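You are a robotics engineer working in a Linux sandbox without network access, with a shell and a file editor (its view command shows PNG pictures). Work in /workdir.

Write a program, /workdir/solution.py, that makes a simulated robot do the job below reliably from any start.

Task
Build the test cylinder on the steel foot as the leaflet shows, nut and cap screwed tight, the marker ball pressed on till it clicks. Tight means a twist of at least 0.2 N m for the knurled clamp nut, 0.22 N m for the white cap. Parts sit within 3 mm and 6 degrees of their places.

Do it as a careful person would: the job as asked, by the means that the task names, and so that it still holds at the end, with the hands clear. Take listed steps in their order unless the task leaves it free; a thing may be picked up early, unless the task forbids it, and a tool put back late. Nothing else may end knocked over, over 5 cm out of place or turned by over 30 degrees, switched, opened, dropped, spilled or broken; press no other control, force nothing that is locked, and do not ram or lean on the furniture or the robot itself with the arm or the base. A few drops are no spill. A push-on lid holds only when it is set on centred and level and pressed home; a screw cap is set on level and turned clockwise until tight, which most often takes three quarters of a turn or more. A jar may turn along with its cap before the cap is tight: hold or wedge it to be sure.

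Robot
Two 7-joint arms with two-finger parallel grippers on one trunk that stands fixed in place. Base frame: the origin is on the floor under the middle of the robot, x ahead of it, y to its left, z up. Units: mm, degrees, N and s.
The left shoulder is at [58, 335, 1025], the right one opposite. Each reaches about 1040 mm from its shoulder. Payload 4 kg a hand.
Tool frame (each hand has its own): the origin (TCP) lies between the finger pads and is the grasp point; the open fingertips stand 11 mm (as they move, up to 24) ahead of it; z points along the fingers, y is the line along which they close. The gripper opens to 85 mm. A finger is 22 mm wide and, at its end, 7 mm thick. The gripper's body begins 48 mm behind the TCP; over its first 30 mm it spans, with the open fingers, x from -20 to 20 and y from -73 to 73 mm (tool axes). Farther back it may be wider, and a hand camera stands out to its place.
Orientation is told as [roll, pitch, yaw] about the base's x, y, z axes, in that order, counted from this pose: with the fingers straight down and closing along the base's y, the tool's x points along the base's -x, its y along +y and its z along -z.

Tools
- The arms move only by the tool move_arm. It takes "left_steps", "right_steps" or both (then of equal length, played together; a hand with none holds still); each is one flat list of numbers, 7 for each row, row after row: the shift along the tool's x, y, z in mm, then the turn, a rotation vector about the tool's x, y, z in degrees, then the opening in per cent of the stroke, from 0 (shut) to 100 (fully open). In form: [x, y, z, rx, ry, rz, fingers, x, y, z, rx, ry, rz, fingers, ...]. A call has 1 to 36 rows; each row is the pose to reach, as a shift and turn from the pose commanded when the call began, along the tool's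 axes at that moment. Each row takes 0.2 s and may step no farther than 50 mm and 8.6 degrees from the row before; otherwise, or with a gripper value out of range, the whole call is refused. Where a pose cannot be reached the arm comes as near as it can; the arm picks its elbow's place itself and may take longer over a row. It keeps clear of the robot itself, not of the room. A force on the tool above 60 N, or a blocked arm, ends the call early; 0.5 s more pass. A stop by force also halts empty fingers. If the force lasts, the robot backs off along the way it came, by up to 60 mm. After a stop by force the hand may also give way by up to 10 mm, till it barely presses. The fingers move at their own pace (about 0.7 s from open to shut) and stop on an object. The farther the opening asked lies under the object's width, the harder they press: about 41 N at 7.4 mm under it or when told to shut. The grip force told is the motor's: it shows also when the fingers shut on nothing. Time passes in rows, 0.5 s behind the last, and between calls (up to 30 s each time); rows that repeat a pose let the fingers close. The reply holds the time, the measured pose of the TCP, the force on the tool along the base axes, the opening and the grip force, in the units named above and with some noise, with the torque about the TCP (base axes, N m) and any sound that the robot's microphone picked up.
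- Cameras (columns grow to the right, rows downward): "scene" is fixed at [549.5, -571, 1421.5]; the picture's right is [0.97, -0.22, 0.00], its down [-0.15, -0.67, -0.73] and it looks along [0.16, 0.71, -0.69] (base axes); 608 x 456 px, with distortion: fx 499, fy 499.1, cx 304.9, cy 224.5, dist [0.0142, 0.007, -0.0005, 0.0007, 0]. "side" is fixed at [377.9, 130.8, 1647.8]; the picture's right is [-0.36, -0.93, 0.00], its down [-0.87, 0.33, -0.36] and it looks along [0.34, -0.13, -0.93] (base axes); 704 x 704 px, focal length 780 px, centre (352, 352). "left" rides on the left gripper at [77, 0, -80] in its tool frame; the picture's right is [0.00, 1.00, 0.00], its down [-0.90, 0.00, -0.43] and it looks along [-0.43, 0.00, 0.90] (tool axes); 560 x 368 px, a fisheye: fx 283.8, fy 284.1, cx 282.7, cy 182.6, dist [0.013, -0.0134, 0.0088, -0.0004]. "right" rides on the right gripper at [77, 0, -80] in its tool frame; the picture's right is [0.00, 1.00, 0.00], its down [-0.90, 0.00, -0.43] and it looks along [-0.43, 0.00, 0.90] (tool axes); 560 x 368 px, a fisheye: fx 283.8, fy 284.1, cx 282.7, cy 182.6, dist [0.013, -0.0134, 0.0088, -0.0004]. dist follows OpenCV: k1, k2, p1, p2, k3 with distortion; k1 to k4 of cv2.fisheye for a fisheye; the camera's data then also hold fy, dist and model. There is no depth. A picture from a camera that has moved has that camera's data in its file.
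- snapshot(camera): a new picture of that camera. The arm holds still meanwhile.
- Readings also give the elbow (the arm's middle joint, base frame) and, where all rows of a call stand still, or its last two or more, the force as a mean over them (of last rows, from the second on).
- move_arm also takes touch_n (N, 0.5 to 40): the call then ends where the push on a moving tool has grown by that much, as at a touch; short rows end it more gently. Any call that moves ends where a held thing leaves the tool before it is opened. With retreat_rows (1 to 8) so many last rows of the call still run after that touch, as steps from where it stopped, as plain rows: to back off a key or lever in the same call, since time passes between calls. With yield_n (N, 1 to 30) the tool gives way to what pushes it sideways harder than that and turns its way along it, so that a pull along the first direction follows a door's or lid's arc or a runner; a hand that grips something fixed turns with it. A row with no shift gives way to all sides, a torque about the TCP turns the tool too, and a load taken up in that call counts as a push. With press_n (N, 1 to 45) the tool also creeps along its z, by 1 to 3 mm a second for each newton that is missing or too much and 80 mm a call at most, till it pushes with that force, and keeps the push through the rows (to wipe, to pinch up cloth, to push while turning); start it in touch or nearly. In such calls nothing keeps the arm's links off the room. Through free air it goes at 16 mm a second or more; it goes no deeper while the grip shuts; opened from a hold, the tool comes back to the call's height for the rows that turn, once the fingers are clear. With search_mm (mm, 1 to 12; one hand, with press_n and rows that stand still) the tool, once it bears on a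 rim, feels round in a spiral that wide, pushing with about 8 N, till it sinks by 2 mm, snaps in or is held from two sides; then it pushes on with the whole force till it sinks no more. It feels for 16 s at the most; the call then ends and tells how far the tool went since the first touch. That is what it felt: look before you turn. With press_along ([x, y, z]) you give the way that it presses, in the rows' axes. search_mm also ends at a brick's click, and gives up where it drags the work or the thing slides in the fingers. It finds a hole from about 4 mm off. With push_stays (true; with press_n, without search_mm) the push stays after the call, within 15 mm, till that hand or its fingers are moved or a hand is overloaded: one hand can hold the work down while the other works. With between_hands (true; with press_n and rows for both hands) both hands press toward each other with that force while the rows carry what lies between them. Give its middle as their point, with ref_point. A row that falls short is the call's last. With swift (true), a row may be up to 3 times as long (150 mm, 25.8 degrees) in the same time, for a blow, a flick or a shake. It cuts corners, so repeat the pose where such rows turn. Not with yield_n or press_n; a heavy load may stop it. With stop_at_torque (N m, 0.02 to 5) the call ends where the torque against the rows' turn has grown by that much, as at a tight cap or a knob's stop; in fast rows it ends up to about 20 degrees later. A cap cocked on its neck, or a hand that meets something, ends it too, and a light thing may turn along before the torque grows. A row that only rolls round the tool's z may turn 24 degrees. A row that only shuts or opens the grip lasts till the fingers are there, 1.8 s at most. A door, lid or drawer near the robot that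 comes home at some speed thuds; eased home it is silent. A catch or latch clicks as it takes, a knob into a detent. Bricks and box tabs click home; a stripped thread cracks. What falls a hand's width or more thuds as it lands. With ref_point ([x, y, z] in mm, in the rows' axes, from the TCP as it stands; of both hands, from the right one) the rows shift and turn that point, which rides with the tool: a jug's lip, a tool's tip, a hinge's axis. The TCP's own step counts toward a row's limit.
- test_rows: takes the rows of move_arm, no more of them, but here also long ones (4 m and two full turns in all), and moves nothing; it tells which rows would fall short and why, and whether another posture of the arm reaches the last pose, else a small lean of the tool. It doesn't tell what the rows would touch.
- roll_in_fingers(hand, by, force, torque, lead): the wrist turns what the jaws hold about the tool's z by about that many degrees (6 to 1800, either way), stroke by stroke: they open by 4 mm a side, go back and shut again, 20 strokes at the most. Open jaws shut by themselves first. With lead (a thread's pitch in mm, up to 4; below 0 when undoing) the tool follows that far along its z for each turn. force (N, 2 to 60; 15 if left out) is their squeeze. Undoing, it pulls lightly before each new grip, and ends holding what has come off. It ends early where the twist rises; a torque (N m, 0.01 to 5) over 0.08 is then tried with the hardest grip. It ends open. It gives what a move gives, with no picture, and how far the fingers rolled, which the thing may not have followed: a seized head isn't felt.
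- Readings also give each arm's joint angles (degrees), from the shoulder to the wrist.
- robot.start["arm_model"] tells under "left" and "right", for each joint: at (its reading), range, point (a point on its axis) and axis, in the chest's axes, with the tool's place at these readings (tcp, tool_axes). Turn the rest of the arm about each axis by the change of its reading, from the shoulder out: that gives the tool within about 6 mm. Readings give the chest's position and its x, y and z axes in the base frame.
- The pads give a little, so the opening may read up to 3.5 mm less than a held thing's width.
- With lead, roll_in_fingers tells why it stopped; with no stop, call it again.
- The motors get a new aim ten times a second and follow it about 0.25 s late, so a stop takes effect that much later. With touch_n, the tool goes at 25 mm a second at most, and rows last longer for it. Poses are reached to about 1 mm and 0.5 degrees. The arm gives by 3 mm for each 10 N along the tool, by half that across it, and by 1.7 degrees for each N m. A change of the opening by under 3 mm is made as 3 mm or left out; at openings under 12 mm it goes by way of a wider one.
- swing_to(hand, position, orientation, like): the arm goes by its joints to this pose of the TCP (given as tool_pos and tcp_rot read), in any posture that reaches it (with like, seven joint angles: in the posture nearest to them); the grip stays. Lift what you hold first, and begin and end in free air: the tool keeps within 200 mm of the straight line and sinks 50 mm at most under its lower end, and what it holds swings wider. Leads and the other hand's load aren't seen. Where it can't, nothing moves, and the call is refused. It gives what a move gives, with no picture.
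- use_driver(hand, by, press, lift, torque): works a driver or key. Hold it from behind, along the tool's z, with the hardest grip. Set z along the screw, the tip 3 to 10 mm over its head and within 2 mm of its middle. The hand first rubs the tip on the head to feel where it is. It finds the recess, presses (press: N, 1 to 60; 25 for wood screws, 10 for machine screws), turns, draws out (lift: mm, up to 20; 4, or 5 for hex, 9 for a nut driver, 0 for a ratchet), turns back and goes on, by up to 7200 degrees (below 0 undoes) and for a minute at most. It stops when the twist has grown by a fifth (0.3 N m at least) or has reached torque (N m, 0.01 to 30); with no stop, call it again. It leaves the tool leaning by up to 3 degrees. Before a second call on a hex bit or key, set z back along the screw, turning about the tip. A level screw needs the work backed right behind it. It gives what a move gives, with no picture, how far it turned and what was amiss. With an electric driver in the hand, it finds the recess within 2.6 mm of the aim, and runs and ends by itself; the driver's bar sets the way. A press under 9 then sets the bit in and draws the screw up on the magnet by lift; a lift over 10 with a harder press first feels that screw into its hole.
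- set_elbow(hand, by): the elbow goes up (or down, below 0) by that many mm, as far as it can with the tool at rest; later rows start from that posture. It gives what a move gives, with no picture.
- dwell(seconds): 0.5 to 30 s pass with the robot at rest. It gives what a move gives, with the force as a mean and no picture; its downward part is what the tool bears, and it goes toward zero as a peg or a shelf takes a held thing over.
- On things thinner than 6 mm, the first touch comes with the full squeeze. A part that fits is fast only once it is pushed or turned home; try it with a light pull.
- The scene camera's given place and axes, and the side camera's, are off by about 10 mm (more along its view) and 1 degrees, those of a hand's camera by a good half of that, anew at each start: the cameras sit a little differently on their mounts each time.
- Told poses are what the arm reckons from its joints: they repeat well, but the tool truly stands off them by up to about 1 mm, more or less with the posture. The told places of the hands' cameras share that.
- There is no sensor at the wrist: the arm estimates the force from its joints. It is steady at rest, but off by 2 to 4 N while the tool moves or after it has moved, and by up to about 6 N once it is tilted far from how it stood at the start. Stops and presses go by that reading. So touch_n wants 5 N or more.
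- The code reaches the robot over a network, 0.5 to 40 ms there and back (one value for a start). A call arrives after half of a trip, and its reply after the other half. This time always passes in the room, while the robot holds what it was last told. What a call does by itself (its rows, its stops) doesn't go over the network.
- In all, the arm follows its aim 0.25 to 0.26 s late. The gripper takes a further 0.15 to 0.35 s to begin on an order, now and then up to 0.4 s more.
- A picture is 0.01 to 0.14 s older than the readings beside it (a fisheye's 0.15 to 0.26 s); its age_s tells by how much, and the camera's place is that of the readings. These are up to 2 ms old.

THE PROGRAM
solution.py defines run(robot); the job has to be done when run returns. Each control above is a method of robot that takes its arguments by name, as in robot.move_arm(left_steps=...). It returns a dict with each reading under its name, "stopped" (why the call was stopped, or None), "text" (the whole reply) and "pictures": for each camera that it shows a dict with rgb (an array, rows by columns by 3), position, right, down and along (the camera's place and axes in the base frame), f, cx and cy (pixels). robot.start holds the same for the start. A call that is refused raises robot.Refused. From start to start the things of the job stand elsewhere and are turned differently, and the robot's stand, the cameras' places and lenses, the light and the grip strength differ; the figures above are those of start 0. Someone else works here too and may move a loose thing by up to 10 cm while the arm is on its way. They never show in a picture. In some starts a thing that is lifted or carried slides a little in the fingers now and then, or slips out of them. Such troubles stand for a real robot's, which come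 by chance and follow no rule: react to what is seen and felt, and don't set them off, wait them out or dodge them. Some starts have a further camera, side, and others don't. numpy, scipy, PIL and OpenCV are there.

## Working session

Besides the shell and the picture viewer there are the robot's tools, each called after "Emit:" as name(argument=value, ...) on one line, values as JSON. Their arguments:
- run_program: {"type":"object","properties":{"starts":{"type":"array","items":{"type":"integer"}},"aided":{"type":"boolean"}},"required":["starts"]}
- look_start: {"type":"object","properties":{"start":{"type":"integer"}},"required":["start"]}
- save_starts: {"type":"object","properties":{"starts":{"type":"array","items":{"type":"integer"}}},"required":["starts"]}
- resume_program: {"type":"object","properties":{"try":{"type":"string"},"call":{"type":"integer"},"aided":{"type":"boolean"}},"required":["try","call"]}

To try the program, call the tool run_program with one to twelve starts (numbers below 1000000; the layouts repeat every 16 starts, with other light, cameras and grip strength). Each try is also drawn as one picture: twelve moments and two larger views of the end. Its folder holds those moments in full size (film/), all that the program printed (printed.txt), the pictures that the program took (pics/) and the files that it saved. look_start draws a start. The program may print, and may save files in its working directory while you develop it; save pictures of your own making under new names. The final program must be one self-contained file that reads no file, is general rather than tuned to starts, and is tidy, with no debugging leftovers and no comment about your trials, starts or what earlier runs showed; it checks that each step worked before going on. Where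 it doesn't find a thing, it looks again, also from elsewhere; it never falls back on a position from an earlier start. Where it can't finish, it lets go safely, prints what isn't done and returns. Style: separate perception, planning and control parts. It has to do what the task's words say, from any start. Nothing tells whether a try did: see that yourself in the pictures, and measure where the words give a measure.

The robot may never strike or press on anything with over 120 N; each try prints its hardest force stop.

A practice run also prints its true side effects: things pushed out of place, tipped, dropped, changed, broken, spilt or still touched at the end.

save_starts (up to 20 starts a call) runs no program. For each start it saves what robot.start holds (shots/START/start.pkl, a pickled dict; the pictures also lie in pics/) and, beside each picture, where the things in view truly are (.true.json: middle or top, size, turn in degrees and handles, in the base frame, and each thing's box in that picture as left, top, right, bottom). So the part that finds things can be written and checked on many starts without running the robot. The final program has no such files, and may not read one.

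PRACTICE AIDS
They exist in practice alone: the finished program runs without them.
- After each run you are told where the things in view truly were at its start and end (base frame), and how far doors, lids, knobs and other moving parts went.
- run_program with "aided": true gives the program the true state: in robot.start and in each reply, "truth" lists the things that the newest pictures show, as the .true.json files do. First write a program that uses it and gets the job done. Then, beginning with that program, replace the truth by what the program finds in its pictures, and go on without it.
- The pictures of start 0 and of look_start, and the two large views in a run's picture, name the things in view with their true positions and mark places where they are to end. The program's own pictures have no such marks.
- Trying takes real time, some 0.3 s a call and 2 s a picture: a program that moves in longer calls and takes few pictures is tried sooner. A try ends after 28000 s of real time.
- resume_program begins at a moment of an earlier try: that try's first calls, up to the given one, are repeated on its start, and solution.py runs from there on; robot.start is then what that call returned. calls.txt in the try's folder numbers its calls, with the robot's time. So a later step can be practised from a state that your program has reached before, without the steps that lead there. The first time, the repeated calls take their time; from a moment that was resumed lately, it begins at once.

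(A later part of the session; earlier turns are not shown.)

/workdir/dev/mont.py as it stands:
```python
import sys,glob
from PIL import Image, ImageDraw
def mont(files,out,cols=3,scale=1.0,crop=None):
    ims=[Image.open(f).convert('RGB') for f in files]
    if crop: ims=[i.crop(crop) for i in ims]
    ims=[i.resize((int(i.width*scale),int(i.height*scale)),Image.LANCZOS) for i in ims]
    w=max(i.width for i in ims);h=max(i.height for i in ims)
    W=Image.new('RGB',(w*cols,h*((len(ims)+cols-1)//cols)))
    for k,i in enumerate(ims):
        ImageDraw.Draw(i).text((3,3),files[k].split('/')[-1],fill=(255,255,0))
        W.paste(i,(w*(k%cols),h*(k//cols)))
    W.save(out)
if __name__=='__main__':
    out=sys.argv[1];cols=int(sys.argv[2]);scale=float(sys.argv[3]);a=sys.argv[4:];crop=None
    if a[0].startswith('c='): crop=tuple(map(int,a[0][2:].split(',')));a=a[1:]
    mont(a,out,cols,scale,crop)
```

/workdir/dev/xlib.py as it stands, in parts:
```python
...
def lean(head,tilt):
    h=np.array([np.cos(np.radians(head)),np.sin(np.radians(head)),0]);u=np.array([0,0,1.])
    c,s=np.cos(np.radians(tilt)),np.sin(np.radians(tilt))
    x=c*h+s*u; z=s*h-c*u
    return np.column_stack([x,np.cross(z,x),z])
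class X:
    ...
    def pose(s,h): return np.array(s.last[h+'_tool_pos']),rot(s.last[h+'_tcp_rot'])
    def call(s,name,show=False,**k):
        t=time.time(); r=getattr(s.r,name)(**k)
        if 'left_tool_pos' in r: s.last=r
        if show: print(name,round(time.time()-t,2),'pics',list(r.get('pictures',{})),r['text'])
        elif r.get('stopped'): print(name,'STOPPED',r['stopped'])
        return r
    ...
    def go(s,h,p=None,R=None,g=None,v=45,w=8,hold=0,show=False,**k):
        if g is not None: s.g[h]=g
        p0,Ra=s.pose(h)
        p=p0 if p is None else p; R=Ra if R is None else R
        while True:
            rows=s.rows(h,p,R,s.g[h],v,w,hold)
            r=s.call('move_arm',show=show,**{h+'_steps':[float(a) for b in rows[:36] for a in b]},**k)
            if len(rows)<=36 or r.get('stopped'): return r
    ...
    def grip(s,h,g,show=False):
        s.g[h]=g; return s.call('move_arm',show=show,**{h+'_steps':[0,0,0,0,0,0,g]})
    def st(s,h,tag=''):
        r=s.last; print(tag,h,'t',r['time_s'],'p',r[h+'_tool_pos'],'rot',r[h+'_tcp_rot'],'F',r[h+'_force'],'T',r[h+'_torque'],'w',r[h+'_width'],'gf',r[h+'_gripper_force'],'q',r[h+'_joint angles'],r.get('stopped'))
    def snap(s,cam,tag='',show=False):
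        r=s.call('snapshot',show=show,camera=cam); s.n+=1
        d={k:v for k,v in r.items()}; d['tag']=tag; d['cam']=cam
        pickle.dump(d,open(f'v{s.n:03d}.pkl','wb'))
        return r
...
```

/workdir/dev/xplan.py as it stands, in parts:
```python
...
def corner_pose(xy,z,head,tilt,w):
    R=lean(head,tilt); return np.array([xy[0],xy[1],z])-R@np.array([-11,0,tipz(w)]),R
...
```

```bash
cd /workdir; cut -c1-200 runs/003_start0/printed.txt | grep -v STOPPED| head -70; ls runs/003_start0/pics | grep png | tr '\n' ' '; P=runs/003_start0/pics; F=($(ls $P/*_left.png)); python3 dev/mont.py /tmp/a.png 4 0.8 ${F[@]:1:5} ${F[@]:6:5} ${F[@]:21:15}
```

```text
['steel foot', 'brass weight', 'white spacer', 'red damper', 'blue logger', 'black spacer', 'brass weight', 'wooden sleeve', 'knurled clamp nut', 'white cap', 'marker ball']
===== brass weight (np.float64(18.852577537790644), np.float64(-16.05043226596081), np.float64(19.852577537790644))
down left t 19.2 p [720.8, 8.9, 766.4] rot [-0.4, 45.0, 163.7] F [-0.6, 2.3, 1.0] T [-0.38, -0.14, 0.03] w 54.4 gf 0.0 q [33.2, 57.3, 5.2, 90.8, -32.3, -13.6, 18.4] None
shut left t 20.8 p [720.7, 8.9, 766.0] rot [-0.4, 44.9, 163.7] F [-0.8, 2.4, 1.4] T [-0.43, -0.04, 0.08] w 38.0 gf 40.5 q [33.1, 57.3, 5.1, 90.8, -32.2, -13.6, 18.4] None
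up left t 22.4 p [719.9, 9.3, 950.3] rot [-0.5, 44.7, 163.6] F [-1.1, 2.6, -0.8] T [-0.34, -0.33, 0.14] w 38.0 gf 40.8 q [47.6, 41.0, 29.7, 87.3, -34.7, 13.3, 15.0] None
over left t 25.4 p [639.6, 150.2, 927.0] rot [0.3, 45.1, 162.2] F [-0.4, 1.7, 1.6] T [-0.21, 0.03, 0.1] w 38.0 gf 40.2 q [8.2, 28.8, -11.3, 114.5, -24.8, -8.8, 28.2] None
placed left t 31.9 p [640.6, 150.3, 792.0] rot [-0.3, 45.2, 161.7] F [0.3, 2.3, 2.4] T [-0.41, 0.05, 0.1] w 38.0 gf 40.3 q [2.2, 49.3, -20.5, 117.7, -17.8, -32.4, 27.9] stopped in row 29 (left hand): 
   bottom z [648.94 148.03 766.04]
open left t 33.1 p [640.7, 150.3, 792.0] rot [-0.3, 45.2, 161.7] F [0.2, 2.2, 2.8] T [-0.39, 0.06, 0.09] w 54.0 gf 0.1 q [2.2, 49.3, -20.5, 117.7, -17.8, -32.4, 27.9] None
   TRUTH steel foot [649.0, 148.0, 817.0] tilt 0 yaw 130.0 [740.0, 893.0]
   TRUTH brass weight [649.0, 148.0, 773.0] tilt 0 yaw -67.0 [766.0, 781.0]
   TRUTH brass weight [743.0, -109.0, 747.0] tilt 0 yaw -175.0 [740.0, 755.0]
===== white spacer (np.float64(14.977431485883073), np.float64(20.60626061383683), np.float64(19.477431485883073))
down left t 44.3 p [651.5, 59.7, 766.2] rot [-0.5, 45.2, -159.9] F [-0.4, 3.2, 1.5] T [-0.54, -0.01, -0.06] w 44.0 gf 0.1 q [79.2, 83.5, 76.2, 92.5, -71.6, 31.7, -16.4] None
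shut left t 46.2 p [651.4, 59.6, 766.2] rot [-0.5, 45.2, -159.9] F [-0.5, 3.2, 1.6] T [-0.51, -0.01, -0.07] w 27.6 gf 41.3 q [79.2, 83.5, 76.2, 92.5, -71.6, 31.7, -16.4] None
up left t 48.5 p [651.6, 60.2, 949.5] rot [-0.5, 45.2, -159.9] F [-1.8, 2.0, 1.5] T [-0.27, -0.26, -0.1] w 27.6 gf 40.4 q [80.8, 69.4, 90.7, 88.5, -57.0, 47.4, -17.0] None
over left t 53.2 p [640.5, 151.5, 926.1] rot [0.1, 44.9, 162.0] F [0.0, 1.9, 1.3] T [-0.23, -0.04, -0.08] w 27.6 gf 41.3 q [4.9, 29.4, -15.8, 114.2, -37.0, -9.8, 41.5] None
placed left t 55.5 p [641.2, 151.2, 898.3] rot [0.0, 45.2, 162.0] F [-0.7, 1.8, 1.5] T [-0.28, -0.24, 0.0] w 27.6 gf 41.0 q [0.8, 34.0, -21.8, 115.6, -34.5, -16.4, 41.2] stopped in row 8 (left hand): 
   bottom z [649.38 147.58 872.1 ]
open left t 56.7 p [640.8, 151.4, 897.9] rot [0.0, 45.2, 162.0] F [-0.1, 2.0, 0.8] T [-0.4, -0.05, 0.05] w 44.4 gf 0.1 q [0.7, 34.1, -21.9, 115.7, -34.4, -16.5, 41.1] None
   TRUTH steel foot [649.0, 148.0, 817.0] tilt 0 yaw 130.0 [740.0, 893.0]
   TRUTH white spacer [649.0, 148.0, 791.0] tilt 0 yaw 144.0 [781.0, 801.0]
===== red damper (15.0, np.float64(31.196989133949494), np.float64(21.114536763306994))
down left t 65.7 p [749.8, 92.8, 765.9] rot [-0.2, 45.1, -148.9] F [-0.5, 3.0, 0.9] T [-0.47, -0.02, 0.01] w 54.4 gf 0.1 q [64.6, 90.6, 85.7, 69.2, -63.0, 47.0, -37.8] None
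shut left t 67.3 p [749.7, 92.8, 766.0] rot [-0.2, 45.1, -148.9] F [-0.6, 3.0, 1.0] T [-0.46, -0.02, -0.01] w 37.6 gf 40.1 q [64.7, 90.5, 85.7, 69.2, -63.0, 47.0, -37.8] None
up left t 68.9 p [749.3, 93.7, 949.4] rot [-0.3, 45.0, -148.9] F [-0.8, 2.4, -1.5] T [-0.25, -0.23, -0.16] w 37.6 gf 40.6 q [63.8, 75.7, 94.0, 64.7, -55.4, 60.6, -33.1] None
over left t 73.7 p [641.7, 150.7, 925.6] rot [0.0, 44.6, 161.9] F [-1.1, 2.8, 2.3] T [-0.44, 0.03, 0.11] w 37.6 gf 40.3 q [4.9, 29.6, -15.9, 113.7, -39.5, -9.4, 44.1] None
placed left t 75.9 p [641.2, 150.3, 897.2] rot [0.2, 44.9, 162.2] F [-0.5, 2.4, 2.2] T [-0.43, -0.03, 0.05] w 37.6 gf 40.7 q [2.0, 33.9, -20.1, 115.4, -33.0, -15.5, 39.1] stopped in row 8 (left hand):
   bottom z [649.02 147.43 871.17]
open left t 77.1 p [641.0, 150.4, 898.4] rot [0.2, 44.9, 162.2] F [-0.7, 2.1, 1.8] T [-0.35, -0.23, -0.03] w 54.4 gf 0.2 q [2.1, 33.7, -20.0, 115.3, -33.2, -15.3, 39.2] None
   TRUTH steel foot [649.0, 148.0, 817.0] tilt 0 yaw 130.0 [740.0, 893.0]
   TRUTH red damper [648.0, 149.0, 808.0] tilt 0 yaw 172.0 [801.0, 815.0]
===== blue logger (20.0, np.float64(-32.99222408726514), np.float64(26.733720311961477))
down left t 86.2 p [624.0, -32.0, 765.8] rot [-0.4, 44.9, 146.8] F [-0.2, 2.3, 0.6] T [-0.43, -0.09, 0.27] w 54.4 gf 0.0 q [17.4, 56.3, -23.1, 104.8, -26.9, -27.7, 39.6] None
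shut left t 88.1 p [623.8, -31.8, 765.7] rot [-0.4, 44.9, 146.8] F [-0.3, 2.2, 0.9] T [-0.43, -0.1, 0.29] w 37.6 gf 40.6 q [17.4, 56.3, -23.1, 104.8, -26.9, -27.7, 39.6] None
up left t 90.4 p [624.3, -32.4, 949.0] rot [-0.4, 44.9, 146.9] F [-0.9, 2.9, 0.3] T [-0.52, -0.12, 0.01] w 37.6 gf 40.5 q [35.7, 31.8, 4.4, 101.2, -43.2, 3.0, 42.4] None
over left t 94.2 p [640.4, 151.1, 925.2] rot [0.0, 45.0, 162.2] F [0.0, 2.8, 0.5] T [-0.43, -0.07, -0.05] w 37.6 gf 41.2 q [4.1, 29.7, -17.2, 114.2, -40.1, -10.7, 44.7] None
placed left t 98.7 p [640.7, 150.9, 840.8] rot [0.0, 44.9, 161.7] F [-1.3, 3.2, 3.5] T [-0.29, 0.04, 0.08] w 37.6 gf 41.1 q [-2.7, 43.4, -27.3, 117.0, -29.4, -26.4, 40.3] stopped in row 19 (left hand)
   bottom z [648.94 147.56 815.1 ]
open left t 99.8 p [640.7, 150.9, 840.7] rot [0.0, 44.9, 161.7] F [-1.2, 2.9, 2.7] T [-0.32, 0.04, 0.08] w 54.0 gf 0.0 q [-2.7, 43.4, -27.3, 117.0, -29.4, -26.4, 40.3] None
   TRUTH steel foot [649.0, 148.0, 817.0] tilt 0 yaw 130.0 [740.0, 893.0]
   TRUTH blue logger [649.0, 148.0, 825.0] tilt 0 yaw -4.0 [815.0, 835.0]
===== black spacer (20.0, np.float64(-28.288029027096833), np.float64(41.77268741319889))
down left t 107.1 p [587.2, 50.1, 766.0] rot [-0.3, 45.0, 151.5] F [0.6, 3.1, 2.7] T [-0.37, 0.13, 0.0] w 40.0 gf 0.2 q [6.7, 55.6, -29.9, 119.0, -23.2, -39.9, 38.4] None
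shut left t 108.4 p [587.2, 50.1, 766.1] rot [-0.3, 45.0, 151.5] F [0.6, 2.9, 2.9] T [-0.37, 0.09, 0.02] w 23.6 gf 40.8 q [6.7, 55.6, -29.9, 119.0, -23.2, -39.9, 38.4] None
up left t 110.8 p [587.8, 51.6, 949.0] rot [0.0, 44.7, 151.7] F [-0.3, 1.4, 2.7] T [-0.2, 0.1, 0.16] w 23.6 gf 41.1 q [17.8, 25.3, -12.7, 114.6, -47.0, -6.3, 49.9] None
over left t 114.9 p [641.2, 150.3, 926.8] rot [0.5, 45.1, 162.8] F [-1.8, 3.1, 0.3] T [-0.48, -0.28, -0.16] w 23.6 gf 41.0 q [3.5, 29.8, -17.9, 114.1, -41.1, -10.9, 45.4] None
placed left t 118.6 p [640.8, 150.9, 861.3] rot [-0.3, 45.0, 161.8] F [-0.9, 1.6, 2.5] T [-0.42, -0.19, 0.29] w 23.6 gf 40.8 q [-2.5, 40.4, -27.2, 116.6, -33.5, -23.7, 43.1] stopped in row 15 (left ha
   bottom z [649.21 148.26 835.2 ]
open left t 120.0 p [640.8, 150.9, 861.2] rot [-0.3, 45.0, 161.8] F [-0.8, 1.8, 2.4] T [-0.45, -0.19, 0.28] w 40.4 gf 0.1 q [-2.5, 40.4, -27.2, 116.6, -33.5, -23.7, 43.1] None
   TRUTH steel foot [649.0, 148.0, 817.0] tilt 0 yaw 130.0 [740.0, 893.0]
   TRUTH black spacer [649.0, 149.0, 842.0] tilt 0 yaw -142.0 [835.0, 850.0]
===== brass weight (19.5, np.float64(-27.95030584150014), np.float64(20.911500243326195))
down left t 130.3 p [735.5, -105.1, 765.0] rot [-0.3, 45.0, 152.1] F [-0.3, 1.1, 2.2] T [-0.34, 0.02, 0.3] w 54.4 gf 0.0 q [36.4, 62.8, 3.5, 75.0, -50.7, -3.8, 43.5] None
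shut left t 132.0 p [735.5, -105.2, 765.4] rot [-0.2, 45.0, 152.1] F [-0.3, 1.3, 2.1] T [-0.37, 0.03, 0.3] w 37.2 gf 40.9 q [36.3, 62.8, 3.4, 75.0, -50.6, -3.9, 43.5] None
up left t 134.3 p [735.3, -105.8, 950.5] rot [-0.2, 45.0, 152.1] F [-0.7, 3.3, 0.4] T [-0.65, -0.03, 0.17] w 37.2 gf 40.4 q [52.5, 50.1, 36.4, 71.5, -50.9, 24.8, 28.8] None
over left t 139.4 p [640.6, 150.7, 925.1] rot [0.0, 44.9, 161.9] F [0.1, 2.2, 1.0] T [-0.24, 0.09, 0.18] w 37.2 gf 40.8 q [0.6, 30.5, -22.0, 114.0, -47.5, -12.2, 53.5] None
placed left t 142.6 p [641.4, 150.7, 875.3] rot [-0.1, 45.1, 162.2] F [-1.1, 2.5, 0.5] T [-0.36, -0.21, 0.08] w 37.2 gf 40.9 q [-4.7, 39.3, -30.5, 116.1, -39.6, -23.2, 49.4] stopped in row 12 (left ha
   bottom z [649.48 148.22 849.91]
open left t 144.0 p [641.4, 150.8, 875.3] rot [-0.1, 45.1, 162.2] F [-0.9, 2.4, 0.8] T [-0.38, -0.23, 0.08] w 54.8 gf 0.1 q [-4.8, 39.3, -30.6, 116.1, -39.6, -23.2, 49.4] None
   TRUTH steel foot [649.0, 148.0, 817.0] tilt 0 yaw 130.0 [740.0, 893.0]
   TRUTH brass weight [649.0, 148.0, 773.0] tilt 0 yaw -67.0 [766.0, 781.0]
   TRUTH brass weight [649.0, 149.0, 857.0] tilt 0 yaw -164.0 [850.0, 865.0]
===== knurled clamp nut (20.0, np.float64(-35.52882081577146), np.float64(76.9673571832783))
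down left t 153.3 p [662.8, -96.8, 766.2] rot [0.4, 45.3, 144.8] F [0.6, 2.0, 1.8] T [-0.27, 0.08, 0.14] w 42.8 gf 0.1 q [19.7, 61.1, -25.9, 90.4, -41.8, -20.8, 57.7] None
shut left t 155.2 p [662.7, -96.7, 766.2] rot [0.4, 45.2, 144.8] F [0.5, 2.0, 1.9] T [-0.26, 0.08, 0.14] w 26.0 gf 40.5 q [19.7, 61.1, -25.9, 90.5, -41.7, -20.8, 57.7] None
up left t 156.9 p [662.0, -97.6, 950.7] rot [0.5, 45.2, 144.8] F [-1.2, 1.0, 1.3] T [-0.3, -0.03, 0.3] w 26.0 gf 40.7 q [47.2, 39.6, 20.3, 87.5, -56.0, 14.7, 48.7] None
over left t 161.7 p [639.4, 151.1, 925.7] rot [0.5, 45.0, 162.3] F [-1.3, 2.4, 0.2] T [-0.44, -0.09, 0.24] w 26.0 gf 40.9 q [-1.4, 30.8, -24.5, 114.2, -49.0, -13.0, 55.5] None
placed left t 164.0 p [640.7, 151.7, 898.5] rot [-0.1, 45.0, 161.9] F [-1.2, 2.7, 1.5] T [-0.29, 0.06, -0.05] w 26.0 gf 40.7 q [-3.8, 35.4, -28.5, 115.4, -43.5, -18.7, 52.0] stopped in row 9 (left han
   bottom z [649.22 149.02 872.27]
000_left.png 000_right.png 000_scene.png 000_side.png 011_left.png 014_left.png 020_left.png 023_left.png 027_left.png 028_scene.png 033_left.png 036_left.png 042_left.png 045_left.png 049_left.png 050_scene.png 055_left.png 058_left.png 064_left.png 067_left.png 071_left.png 072_scene.png 076_left.png 080_left.png 086_left.png 089_left.png 093_left.png 094_scene.png 098_left.png 102_left.png 108_left.png 110_left.png 115_left.png 116_scene.png 120_left.png 124_left.png 130_left.png 132_left.png 137_left.png 138_scene.png 142_left.png 146_left.png 151_left.png 154_left.png 158_left.png 159_scene.png 
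```

View /tmp/a.png

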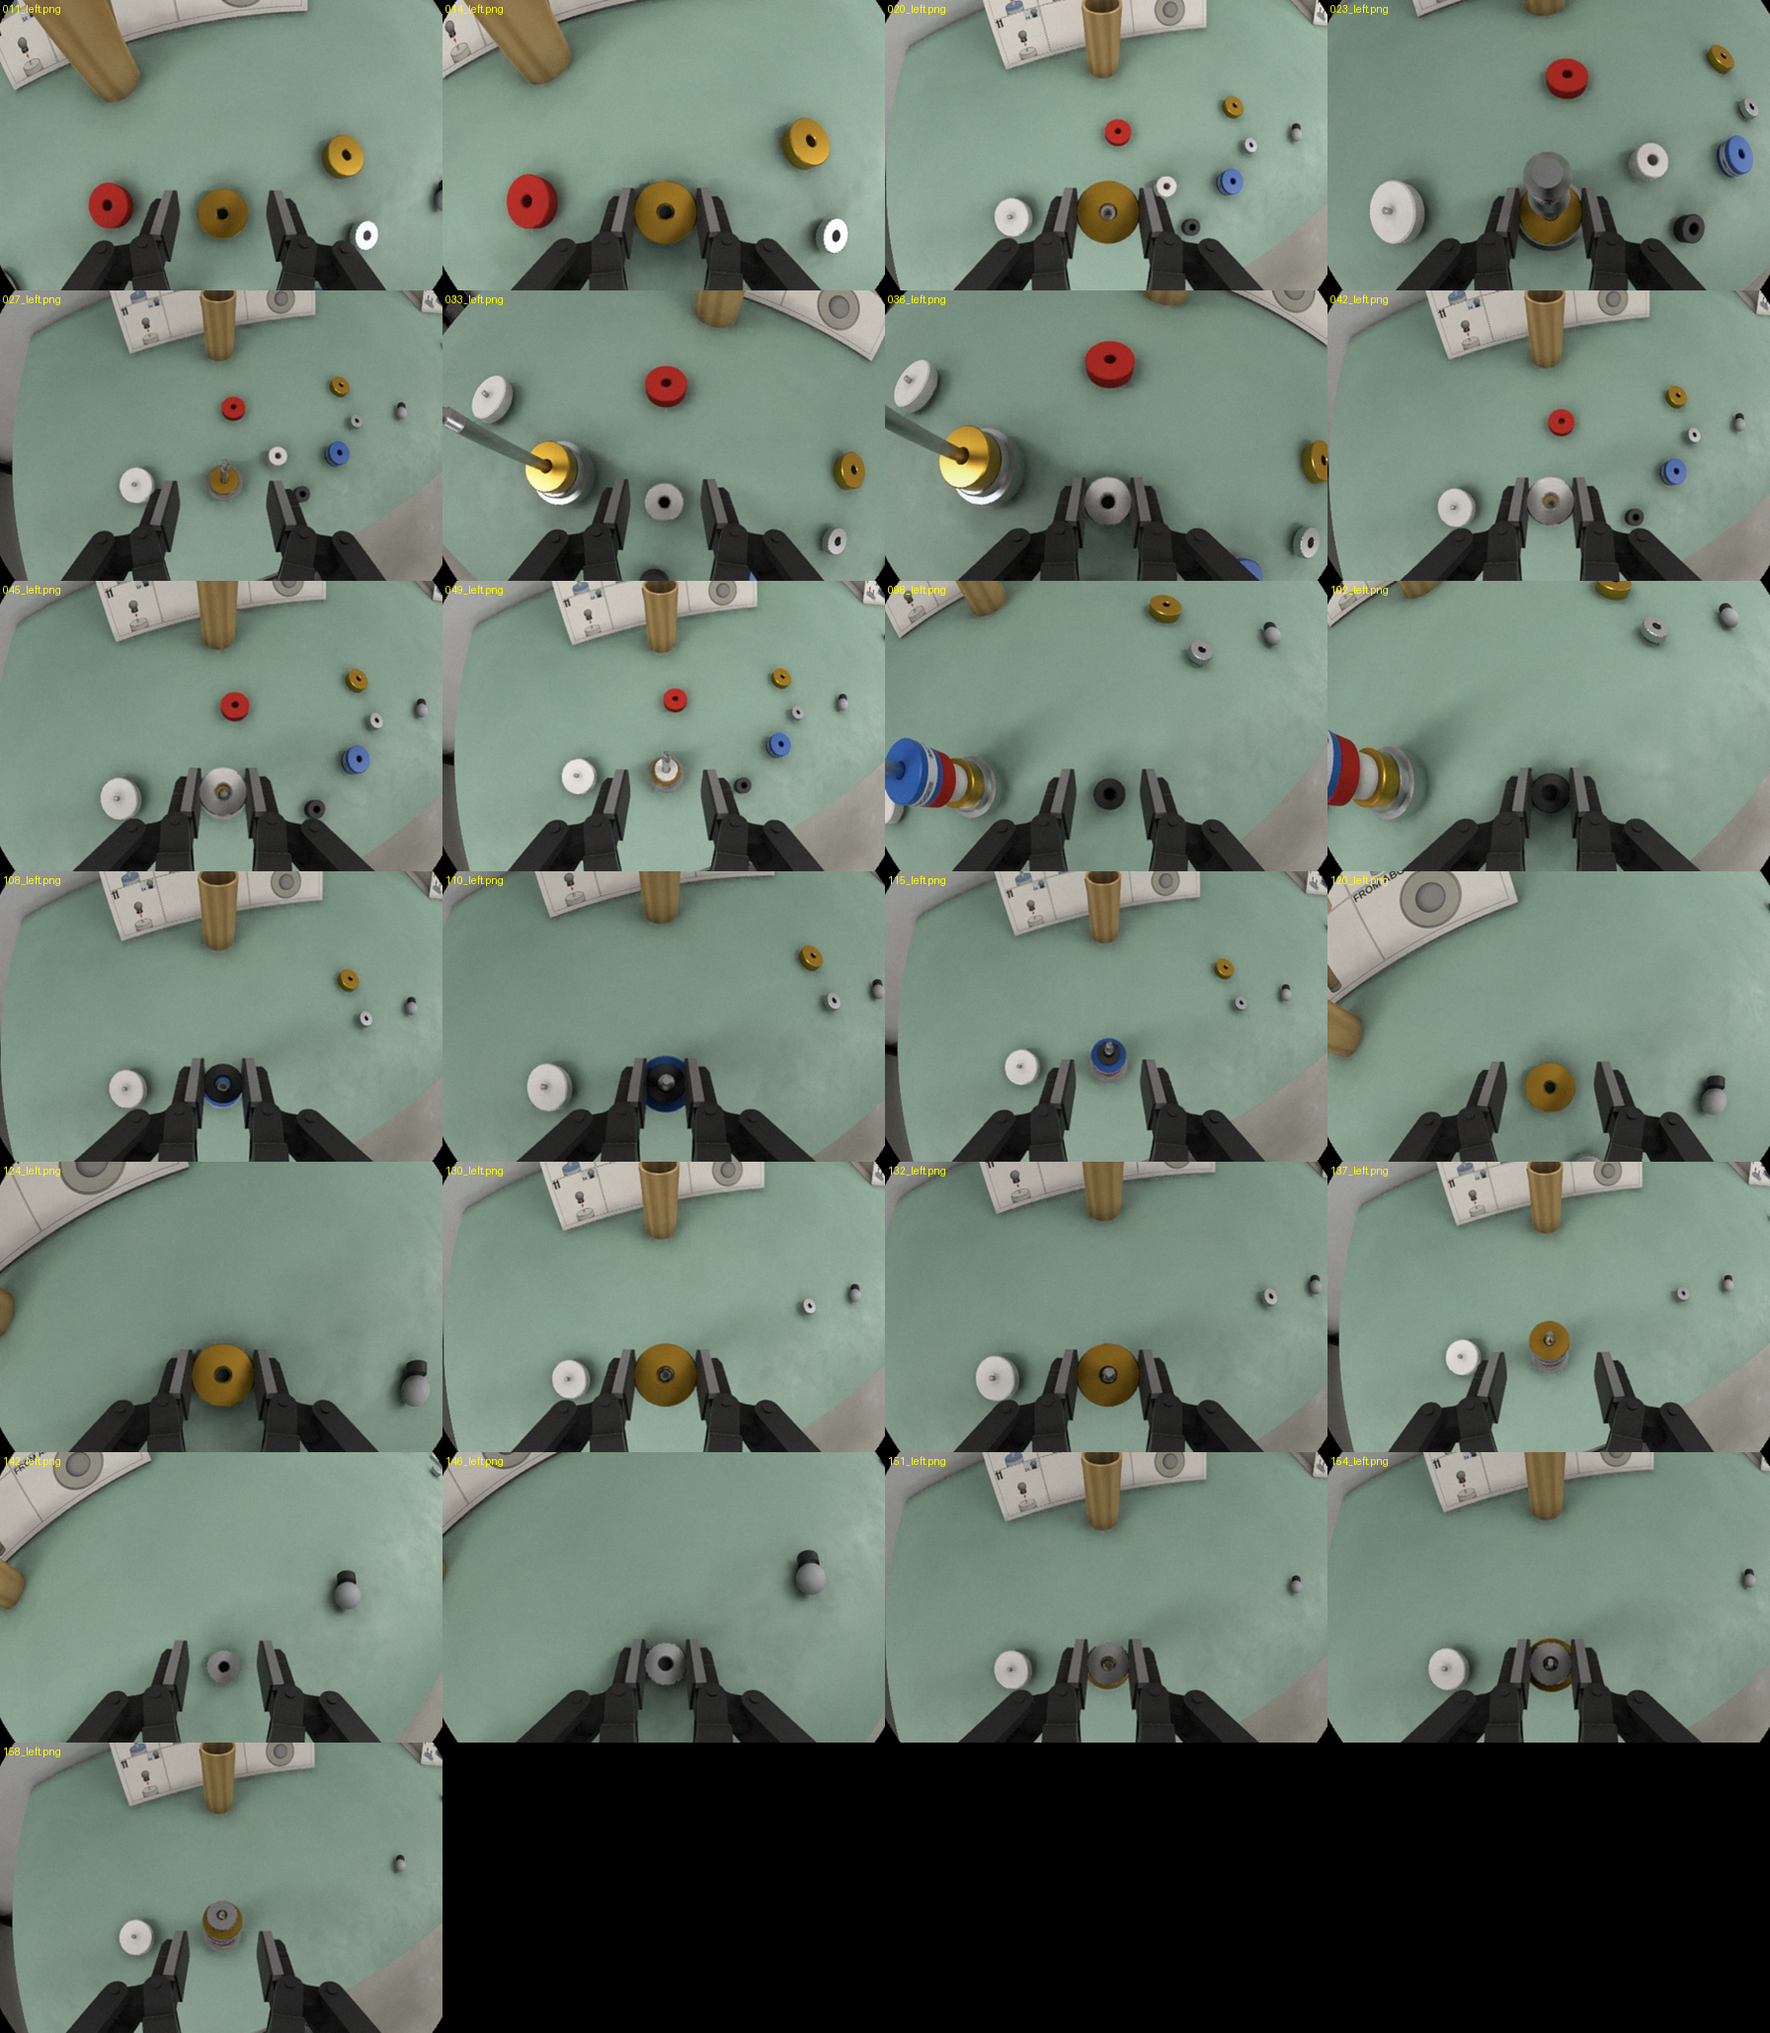

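```bash
cd /workdir/dev; tail -3 ../runs/003_start0/calls.txt; cat > xtr.py <<'E'
def tr(x,names,cam='scene'):
    r=x.snap(cam)
    for t in r['truth']:
        if t['name'] in names: print('   TRUTH',t['name'],t['centre'],'tilt',t['tilt'],'yaw',t['yaw'],t['foot_top_z'])
    return r['truth']
def fine(x,h,p,R):
    x.go(h,p,R); x.go(h,p,R)
E
cat > e3.py <<'E'
def run(robot):
    x=X(robot); h='right'
    x.go(h,[600,-300,950],lean(10,45)); x.st(h)
    p0,R=x.pose(h); c=np.zeros(3)
    def step(d,n=1,hold=0,**k):
        nonlocal c
        d=np.array(d,float); c=c+d
        rows=[[*(R.T@d*f),0,0,0,100] for f in list(np.arange(1,n+1)/n)+[1]*hold]
        r=x.call('move_arm',right_steps=[float(a) for b in rows for a in b],**k)
        print('step',d,n,hold,'err',x.pose(h)[0]-p0-c,'rot',np.degrees(Ro.from_matrix(x.pose(h)[1]@R.T).as_rotvec()),'F',r['right_force'],'T',r['right_torque'],r['time_s'])
    for i in range(3): step([0,0,0])
    step([0,0,0],1,10)
    for i in range(5): step([0.3,0,0])
    for i in range(5): step([-0.3,0,0])
    for i in range(3): step([0,1,0])
    for i in range(3): step([0,-1,0])
    for i in range(4): step([0,0,-5],2)
    for i in range(2): step([0,0,20],2)
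    for i in range(4): step([0,0,-5],2,touch_n=8)
    step([0,0,0],1,5)
    step([30,0,0],2); step([0,0,-5],2);step([0,0,-5],2); step([-30,0,0],2); step([0,0,-5],2);step([0,0,-5],2);
    x.go(h,[450,-450,1050],lean(20,30))
    h='left'
    R=lean(-18,0); x.go(h,[649,149,970],R,g=50); fine(x,h,[649,149,920],R); x.snap(h)
    x.go(h,[649,149,878+23.8],R,v=5,touch_n=8); x.st(h); x.snap(h)
    for i in range(4):
        r=x.call('roll_in_fingers',show=True,hand=h,by=720,lead=1.25,torque=0.3)
        x.st(h); tr(x,['steel foot','knurled clamp nut','brass weight']); x.snap(h)
E
cat xlib.py xplan.py xtr.py e3.py > ../solution.py
```

```text
135 166.8 s move_arm
136 166.9 s snapshot
137 166.9 s snapshot
```

Emit:
resume_program(try="003_start0", call=136, aided=true)

```text
start 0: the program ran to its end; ended at 443 s after 57 calls; force stops 0; side effects: none; picture: runs/004_start0/film.png
truly, at the start (base frame, mm): steel foot middle [648.0, 148.0, 817.0], turned 130.0 degrees; brass weight middle [729.0, 7.0, 747.0], turned -65.0 degrees; white spacer middle [660.0, 62.0, 750.0], turned 167.0 degrees; red damper middle [757.0, 97.0, 747.0], turned -140.0 degrees; blue logger middle [631.0, -37.0, 750.0], turned -18.0 degrees; black spacer middle [595.0, 46.0, 747.0], turned -153.0 degrees; brass weight middle [743.0, -109.0, 747.0], turned -175.0 degrees; wooden sleeve middle [885.0, 80.0, 808.0], turned -164.0 degrees; knurled clamp nut middle [670.0, -102.0, 747.0], turned -149.0 degrees; white cap middle [681.0, 273.0, 755.0], turned 77.0 degrees; marker ball middle [655.0, -231.0, 752.0], turned -47.0 degrees
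truly, at the end (base frame, mm): steel foot middle [647.0, 151.0, 817.0], turned 134.0 degrees; brass weight middle [648.0, 151.0, 773.0], turned -63.0 degrees; white spacer middle [647.0, 151.0, 791.0], turned 148.0 degrees; red damper middle [647.0, 151.0, 808.0], turned 176.0 degrees; blue logger middle [647.0, 151.0, 825.0], turned 0.0 degrees; black spacer middle [647.0, 150.0, 842.0], turned -139.0 degrees; brass weight middle [647.0, 151.0, 857.0], turned -162.0 degrees; wooden sleeve middle [885.0, 80.0, 808.0], turned -164.0 degrees; knurled clamp nut middle [647.0, 151.0, 872.0], turned -132.0 degrees; white cap middle [681.0, 273.0, 755.0], turned 77.0 degrees; marker ball middle [655.0, -231.0, 752.0], turned -47.0 degrees; processor module middle [595.0, -605.0, 749.0], turned -90.0 degrees; leaflet middle [1035.0, 39.0, 873.0], turned -91.0 degrees; sensor board middle [580.0, -690.0, 747.0], turned -96.0 degrees
7.5, 895.5]
left_tcp_rot: [-0.8, -0.3, -19.0]
left_force: [0.9, 0.5, 0.0]
left_mean force: [1.02, 0.77, -0.38]
left_torque: [-0.22, 0.03, 0.1]
left_width: 38.4
left_gripper_force: 0.1
left_joint angles: [0.7, 54.6, -40.1, 58.1, 31.8, 76.6, 164.3]
left_elbow: [400.9, 332.0, 1272.0]
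right_tool_pos: [450.7, -450.7, 1049.5]
right_tcp_rot: [-0.1, 30.3, -159.8]
right_force: [1.0, -0.5, 0.5]
right_mean force: [1.02, -0.48, 0.38]
right_torque: [0.01, 0.16, 0.04]
right_width: 85.2
right_gripper_force: 0.1
right_joint angles: [-47.0, 2.2, -11.5, 112.0, -31.3, 52.1, 72.4]
right_elbow: [65.9, -344.9, 1445.0]
chest position: [0.1, 0.1, 1024.8]
chest axes: [[1.0, 0.0, 0.0], [0.0, 1.0, 0.0], [0.0, 0.0, 1.0]]
fingers rolled: 720.0
strokes: 5
 left t 384.1 p [649.5, 147.5, 895.5] rot [-0.8, -0.3, -19.0] F [0.9, 0.5, 0.0] T [-0.22, 0.03, 0.1] w 38.4 gf 0.1 q [0.7, 54.6, -40.1, 58.1, 31.8, 76.6, 164.3] None
   TRUTH steel foot [650.0, 149.0, 817.0] tilt 0 yaw 77.0 [740.0, 893.0]
   TRUTH brass weight [650.0, 148.0, 773.0] tilt 0 yaw -120.0 [766.0, 781.0]
   TRUTH brass weight [650.0, 149.0, 857.0] tilt 0 yaw 143.0 [850.0, 865.0]
   TRUTH knurled clamp nut [650.0, 149.0, 872.0] tilt 0 yaw -133.0 [865.0, 880.0]
roll_in_fingers 129.35 pics [] time_s: 443.2
left_tool_pos: [644.3, 151.9, 895.7]
left_tcp_rot: [-0.7, 0.0, -19.3]
left_force: [-0.4, -0.8, -0.3]
left_mean force: [-0.46, -0.63, -0.49]
left_torque: [-0.08, -0.04, 0.3]
left_width: 38.4
left_gripper_force: 0.0
left_joint angles: [-0.1, 54.1, -40.8, 59.5, 32.3, 76.4, 164.2]
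left_elbow: [398.9, 337.1, 1274.8]
right_tool_pos: [450.7, -450.7, 1049.5]
right_tcp_rot: [-0.1, 30.3, -159.8]
right_force: [0.6, -1.8, 0.6]
right_mean force: [0.6, -1.77, 0.59]
right_torque: [0.07, 0.11, 0.03]
right_width: 85.2
right_gripper_force: 0.2
right_joint angles: [-46.9, 2.2, -11.5, 112.0, -31.3, 52.1, 72.4]
right_elbow: [65.9, -344.9, 1445.0]
chest position: [0.1, 0.1, 1024.8]
chest axes: [[1.0, 0.0, 0.0], [0.0, 1.0, 0.0], [0.0, 0.0, 1.0]]
fingers rolled: 720.0
strokes: 5
 left t 443.2 p [644.3, 151.9, 895.7] rot [-0.7, 0.0, -19.3] F [-0.4, -0.8, -0.3] T [-0.08, -0.04, 0.3] w 38.4 gf 0.0 q [-0.1, 54.1, -40.8, 59.5, 32.3, 76.4, 164.2] None
   TRUTH steel foot [647.0, 151.0, 817.0] tilt 0 yaw 134.0 [740.0, 893.0]
   TRUTH brass weight [648.0, 151.0, 773.0] tilt 0 yaw -63.0 [766.0, 781.0]
   TRUTH brass weight [647.0, 151.0, 857.0] tilt 0 yaw -162.0 [850.0, 865.0]
   TRUTH knurled clamp nut [647.0, 151.0, 872.0] tilt 0 yaw -132.0 [865.0, 880.0]
```

```bash
cd /workdir; grep -E "^step|TRUTH|rolled|strokes|^ left|roll_in|STOP|stopped" runs/004_start0/printed.txt | cut -c1-220
```

```text
step [0. 0. 0.] 1 0 err [ 0.  -0.5 -0.2] rot [-0.05 -0.11 -0.07] F [1.3, 0.3, -0.7] T [-0.2, 0.1, -0.08] 169.8
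step [0. 0. 0.] 1 0 err [ 0.  -0.5 -0.1] rot [-0.05 -0.11 -0.07] F [1.4, 0.4, -0.6] T [-0.21, 0.11, -0.09] 170.5
step [0. 0. 0.] 1 0 err [ 0.  -0.5 -0.1] rot [-0.05 -0.11 -0.07] F [1.4, 0.5, -0.7] T [-0.22, 0.1, -0.09] 171.3
step [0. 0. 0.] 1 10 err [ 0.  -0.5 -0.1] rot [-0.05 -0.11 -0.07] F [1.3, 0.4, -0.6] T [-0.21, 0.1, -0.1] 174.0
step [0.3 0.  0. ] 1 0 err [-0.3 -0.5 -0.1] rot [-0.05 -0.11 -0.07] F [1.3, 0.5, -0.6] T [-0.21, 0.1, -0.1] 174.8
step [0.3 0.  0. ] 1 0 err [-0.6 -0.5 -0.1] rot [-0.05 -0.11 -0.07] F [1.3, 0.4, -0.6] T [-0.21, 0.09, -0.09] 175.5
step [0.3 0.  0. ] 1 0 err [-0.9 -0.5 -0.1] rot [-0.05 -0.11 -0.07] F [1.3, 0.4, -0.6] T [-0.21, 0.1, -0.09] 176.2
step [0.3 0.  0. ] 1 0 err [-0.5 -0.8  0.1] rot [-0.05 -0.11 -0.07] F [1.7, 0.9, 0.1] T [-0.23, 0.25, -0.11] 176.9
step [0.3 0.  0. ] 1 0 err [-0.9 -0.8  0.1] rot [-0.05 -0.11 -0.07] F [1.6, 1.0, 0.1] T [-0.23, 0.24, -0.12] 177.7
step [-0.3  0.   0. ] 1 0 err [-0.6 -0.8  0.1] rot [-0.05 -0.11 -0.07] F [1.7, 0.9, 0.2] T [-0.23, 0.25, -0.12] 178.4
step [-0.3  0.   0. ] 1 0 err [-0.3 -0.8  0.1] rot [-0.05 -0.11 -0.07] F [1.6, 0.9, 0.1] T [-0.21, 0.24, -0.11] 179.2
step [-0.3  0.   0. ] 1 0 err [-0.9 -0.7 -0.1] rot [-0.05 -0.11 -0.07] F [1.8, 0.9, 0.9] T [-0.2, 0.26, -0.15] 179.9
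step [-0.3  0.   0. ] 1 0 err [-0.5 -0.6  0. ] rot [-0.05 -0.11 -0.07] F [1.8, 0.9, 0.9] T [-0.19, 0.26, -0.16] 180.6
step [-0.3  0.   0. ] 1 0 err [-0.2 -0.6 -0.1] rot [-0.05 -0.11 -0.07] F [1.8, 0.9, 0.9] T [-0.2, 0.26, -0.14] 181.4
step [0. 1. 0.] 1 0 err [-1.1 -0.3 -0.1] rot [-0.05 -0.11 -0.07] F [1.6, 0.0, 0.9] T [-0.15, 0.32, -0.08] 182.1
step [0. 1. 0.] 1 0 err [-1.  -1.4  0. ] rot [-0.05 -0.11 -0.07] F [1.6, -0.1, 0.9] T [-0.14, 0.32, -0.07] 182.8
step [0. 1. 0.] 1 0 err [-1.  -1.4  0.3] rot [-0.05 -0.11 -0.07] F [1.9, 0.4, 1.1] T [-0.2, 0.37, -0.17] 183.6
step [ 0. -1.  0.] 1 0 err [-1.  -0.4  0.3] rot [-0.05 -0.11 -0.07] F [2.0, 0.3, 1.1] T [-0.2, 0.37, -0.15] 184.3
step [ 0. -1.  0.] 1 0 err [-1.1 -0.7  0. ] rot [-0.05 -0.11 -0.07] F [1.4, 0.5, 1.7] T [-0.21, 0.38, -0.15] 185.0
step [ 0. -1.  0.] 1 0 err [-0.3 -0.7  0.1] rot [-0.05 -0.11 -0.07] F [1.5, 0.8, 1.1] T [-0.22, 0.34, -0.2] 185.8
step [ 0.  0. -5.] 2 0 err [-0.3 -0.7  0.2] rot [-0.05 -0.11 -0.07] F [0.3, 0.5, -0.3] T [-0.19, 0.01, -0.21] 186.7
step [ 0.  0. -5.] 2 0 err [-0.5 -0.8 -0.2] rot [-0.05 -0.11 -0.07] F [1.0, -0.3, 1.4] T [-0.07, 0.26, -0.1] 187.6
step [ 0.  0. -5.] 2 0 err [-0.4 -0.7  0. ] rot [-0.05 -0.11  0.03] F [1.3, 0.7, 0.7] T [-0.15, 0.31, -0.11] 188.6
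step [ 0.  0. -5.] 2 0 err [-0.5 -1.1  0.3] rot [-0.05 -0.11 -0.07] F [1.5, -0.7, 1.4] T [-0.08, 0.45, -0.04] 189.5
step [ 0.  0. 20.] 2 0 err [-0.9 -1.1 -0.4] rot [-0.14 -0.02 -0.04] F [1.5, 0.9, -0.2] T [-0.14, 0.33, -0.15] 190.4
step [ 0.  0. 20.] 2 0 err [-0.5 -0.5  0.4] rot [-0.05 -0.11 -0.07] F [1.3, 0.8, -0.4] T [-0.19, 0.08, -0.27] 191.4
step [ 0.  0. -5.] 2 0 err [-0.5 -0.6 -0.1] rot [-0.07 -0.01 -0.07] F [1.8, -0.2, 0.8] T [0.02, 0.31, -0.01] 192.3
step [ 0.  0. -5.] 2 0 err [-0.4 -0.6 -0.4] rot [-0.  -0.  -0.1] F [1.0, 0.9, -0.1] T [-0.15, 0.24, -0.1] 193.2
step [ 0.  0. -5.] 2 0 err [-0.3 -0.6  0. ] rot [-0.05 -0.11 -0.07] F [0.9, 0.5, 1.2] T [-0.11, 0.2, -0.09] 194.2
step [ 0.  0. -5.] 2 0 err [-0.9 -0.3  0.1] rot [-0.05 -0.11 -0.07] F [2.2, 0.5, 1.4] T [-0.1, 0.45, -0.14] 195.1
step [0. 0. 0.] 1 5 err [-0.8 -0.3  0.3] rot [-0.05 -0.11 -0.07] F [2.2, 0.4, 1.6] T [-0.09, 0.46, -0.13] 196.9
step [30.  0.  0.] 2 0 err [-0.8 -0.8 -0.2] rot [-0.07 -0.01 -0.07] F [0.9, 0.4, 1.1] T [-0.19, 0.24, -0.18] 197.8
step [ 0.  0. -5.] 2 0 err [-0.9 -0.7  0.4] rot [-0.05 -0.11 -0.07] F [1.1, 0.9, 1.0] T [-0.29, 0.31, -0.16] 198.7
step [ 0.  0. -5.] 2 0 err [-0.6 -0.8  0.3] rot [-0.05 -0.11 -0.07] F [1.3, 0.6, 2.1] T [-0.19, 0.5, -0.12] 199.7
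step [-30.   0.   0.] 2 0 err [-0.6 -1.4  0.4] rot [-0.12 -0.12 -0.14] F [2.2, 0.1, 0.8] T [-0.08, 0.4, -0.06] 200.6
step [ 0.  0. -5.] 2 0 err [-1.1 -0.9  0.4] rot [-0.05 -0.11 -0.07] F [2.2, 0.8, 1.1] T [-0.24, 0.36, -0.21] 201.5
step [ 0.  0. -5.] 2 0 err [-0.8 -0.9  0.2] rot [-0.07 -0.01 -0.07] F [1.5, -0.2, 1.8] T [-0.1, 0.39, -0.06] 202.5
 left t 211.1 p [649.4, 149.3, 902.0] rot [0.0, -0.1, 162.1] F [-0.5, -0.1, 0.5] T [-0.16, -0.02, 0.35] w 42.4 gf 0.1 q [29.3, 50.3, 29.0, 58.9, -22.6, 75.9, 14.0] None
roll_in_fingers 142.16 pics [] time_s: 271.1
fingers rolled: 720.0
strokes: 6
 left t 271.1 p [648.2, 148.9, 899.0] rot [0.0, 0.6, 162.0] F [0.6, 0.8, -1.4] T [-0.23, 0.15, 0.27] w 38.4 gf 0.1 q [20.4, 48.1, 7.7, 60.1, -6.1, 71.6, 4.6] None
   TRUTH steel foot [649.0, 149.0, 817.0] tilt 0 yaw 118.0 [740.0, 893.0]
   TRUTH brass weight [650.0, 149.0, 773.0] tilt 0 yaw -79.0 [766.0, 781.0]
   TRUTH brass weight [649.0, 148.0, 857.0] tilt 0 yaw -175.0 [850.0, 865.0]
   TRUTH knurled clamp nut [649.0, 149.0, 877.0] tilt 0 yaw -132.0 [870.0, 885.0]
roll_in_fingers 148.49 pics [] time_s: 333.2
fingers rolled: 720.0
strokes: 6
 left t 333.2 p [649.1, 148.6, 897.6] rot [-0.1, 0.6, 161.6] F [-1.4, 0.1, 0.1] T [-0.03, -0.14, 0.21] w 38.4 gf 0.0 q [17.7, 48.3, 1.4, 59.8, -1.0, 71.4, 2.0] None
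   TRUTH steel foot [650.0, 148.0, 817.0] tilt 0 yaw 101.0 [740.0, 893.0]
   TRUTH brass weight [650.0, 148.0, 773.0] tilt 0 yaw -96.0 [766.0, 781.0]
   TRUTH brass weight [649.0, 148.0, 857.0] tilt 0 yaw 168.0 [850.0, 865.0]
   TRUTH knurled clamp nut [650.0, 148.0, 875.0] tilt 0 yaw -133.0 [867.0, 882.0]
roll_in_fingers 151.7 pics [] time_s: 384.1
fingers rolled: 720.0
strokes: 5
 left t 384.1 p [649.5, 147.5, 895.5] rot [-0.8, -0.3, -19.0] F [0.9, 0.5, 0.0] T [-0.22, 0.03, 0.1] w 38.4 gf 0.1 q [0.7, 54.6, -40.1, 58.1, 31.8, 76.6, 164.3] None
   TRUTH steel foot [650.0, 149.0, 817.0] tilt 0 yaw 77.0 [740.0, 893.0]
   TRUTH brass weight [650.0, 148.0, 773.0] tilt 0 yaw -120.0 [766.0, 781.0]
   TRUTH brass weight [650.0, 149.0, 857.0] tilt 0 yaw 143.0 [850.0, 865.0]
   TRUTH knurled clamp nut [650.0, 149.0, 872.0] tilt 0 yaw -133.0 [865.0, 880.0]
roll_in_fingers 129.35 pics [] time_s: 443.2
fingers rolled: 720.0
strokes: 5
 left t 443.2 p [644.3, 151.9, 895.7] rot [-0.7, 0.0, -19.3] F [-0.4, -0.8, -0.3] T [-0.08, -0.04, 0.3] w 38.4 gf 0.0 q [-0.1, 54.1, -40.8, 59.5, 32.3, 76.4, 164.2] None
   TRUTH steel foot [647.0, 151.0, 817.0] tilt 0 yaw 134.0 [740.0, 893.0]
   TRUTH brass weight [648.0, 151.0, 773.0] tilt 0 yaw -63.0 [766.0, 781.0]
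   TRUTH brass weight [647.0, 151.0, 857.0] tilt 0 yaw -162.0 [850.0, 865.0]
   TRUTH knurled clamp nut [647.0, 151.0, 872.0] tilt 0 yaw -132.0 [865.0, 880.0]
```

```bash
cd /workdir/dev; cat > e4.py <<'E'
def roll(x,h,ang,step,g,lead=0,hold=0,**k):
    n=int(np.ceil(abs(ang)/step)); x.g[h]=g
    rows=[[0,0,lead*ang*f/360,0,0,ang*f,g] for f in list(np.arange(1,n+1)/n)+[1]*hold]
    return x.call('move_arm',**{h+'_steps':[float(a) for b in rows for a in b]},**k)
def run(robot):
    x=X(robot); h='right'; F=[649,149]; t0=time.time()
    p,R=corner_pose(F,743,39,62,52)
    x.go(h,[520,-150,950],lean(39,50)); x.go('left',[649,149,1020],lean(-18,0),g=45)
    back=np.array([-np.cos(np.radians(39)),-np.sin(np.radians(39)),0])
    x.go(h,p+back*70+[0,0,100],R,g=80); x.go(h,p+back*70+[0,0,20],R); x.go(h,p+[0,0,20],R,v=15); x.st(h); x.snap(h)
    x.go(h,p,R,v=5,touch_n=8); x.st(h); x.grip(h,0); x.st(h,'hold'); x.snap(h)
    T=tr(x,['steel foot']); F=[t for t in T if t['name']=='steel foot'][0]['centre']
    h='left'
    roll(x,h,-165,24,45); x.st(h); R=x.pose(h)[1]
    x.go(h,[F[0],F[1],920],R); x.snap(h)
    x.go(h,[F[0],F[1],878+23.8],R,v=5,touch_n=8); x.st(h)
    for i in range(8):
        x.grip(h,26); x.st(h,'shut')
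        r=roll(x,h,310,24 if i<6 else 9,26,1.25,stop_at_torque=0.2); x.st(h,'turned'); print(time.time()-t0)
        if r['stopped']: 
            tr(x,['steel foot','knurled clamp nut'])
            if i>=5: break
        x.grip(h,40); q=x.last['left_joint angles'][6]; roll(x,h,-150-q,24,40); x.st(h,'back')
    print(r['text'])
    x.snap(h); x.snap('right')
    x.grip(h,40); x.st(h,'open'); roll(x,h,-90,24,40); x.st(h,'back'); x.grip(h,0); x.st(h,'hard')
    for i in range(8):
        r=roll(x,h,2,2,0,hold=2); print(x.last['left_tcp_rot'],x.last['left_torque'],x.last['right_torque'],x.last['right_tcp_rot'],[l for l in r['text'].split('\n') if 'sound' in l or 'hear' in l])
    tr(x,['steel foot','knurled clamp nut'])
    for i in range(8):
        r=roll(x,h,5,5,0,hold=2); print(x.last['left_tcp_rot'],x.last['left_torque'],x.last['right_torque'],x.last['right_tcp_rot'],[l for l in r['text'].split('\n') if 'sound' in l or 'hear' in l])
    tr(x,['steel foot','knurled clamp nut']); print(r['text'],list(r))
    x.grip(h,40); x.st(h,'open'); x.st('right')
E
cat xlib.py xplan.py xtr.py e4.py > ../solution.py
```

```text
(no output)
```

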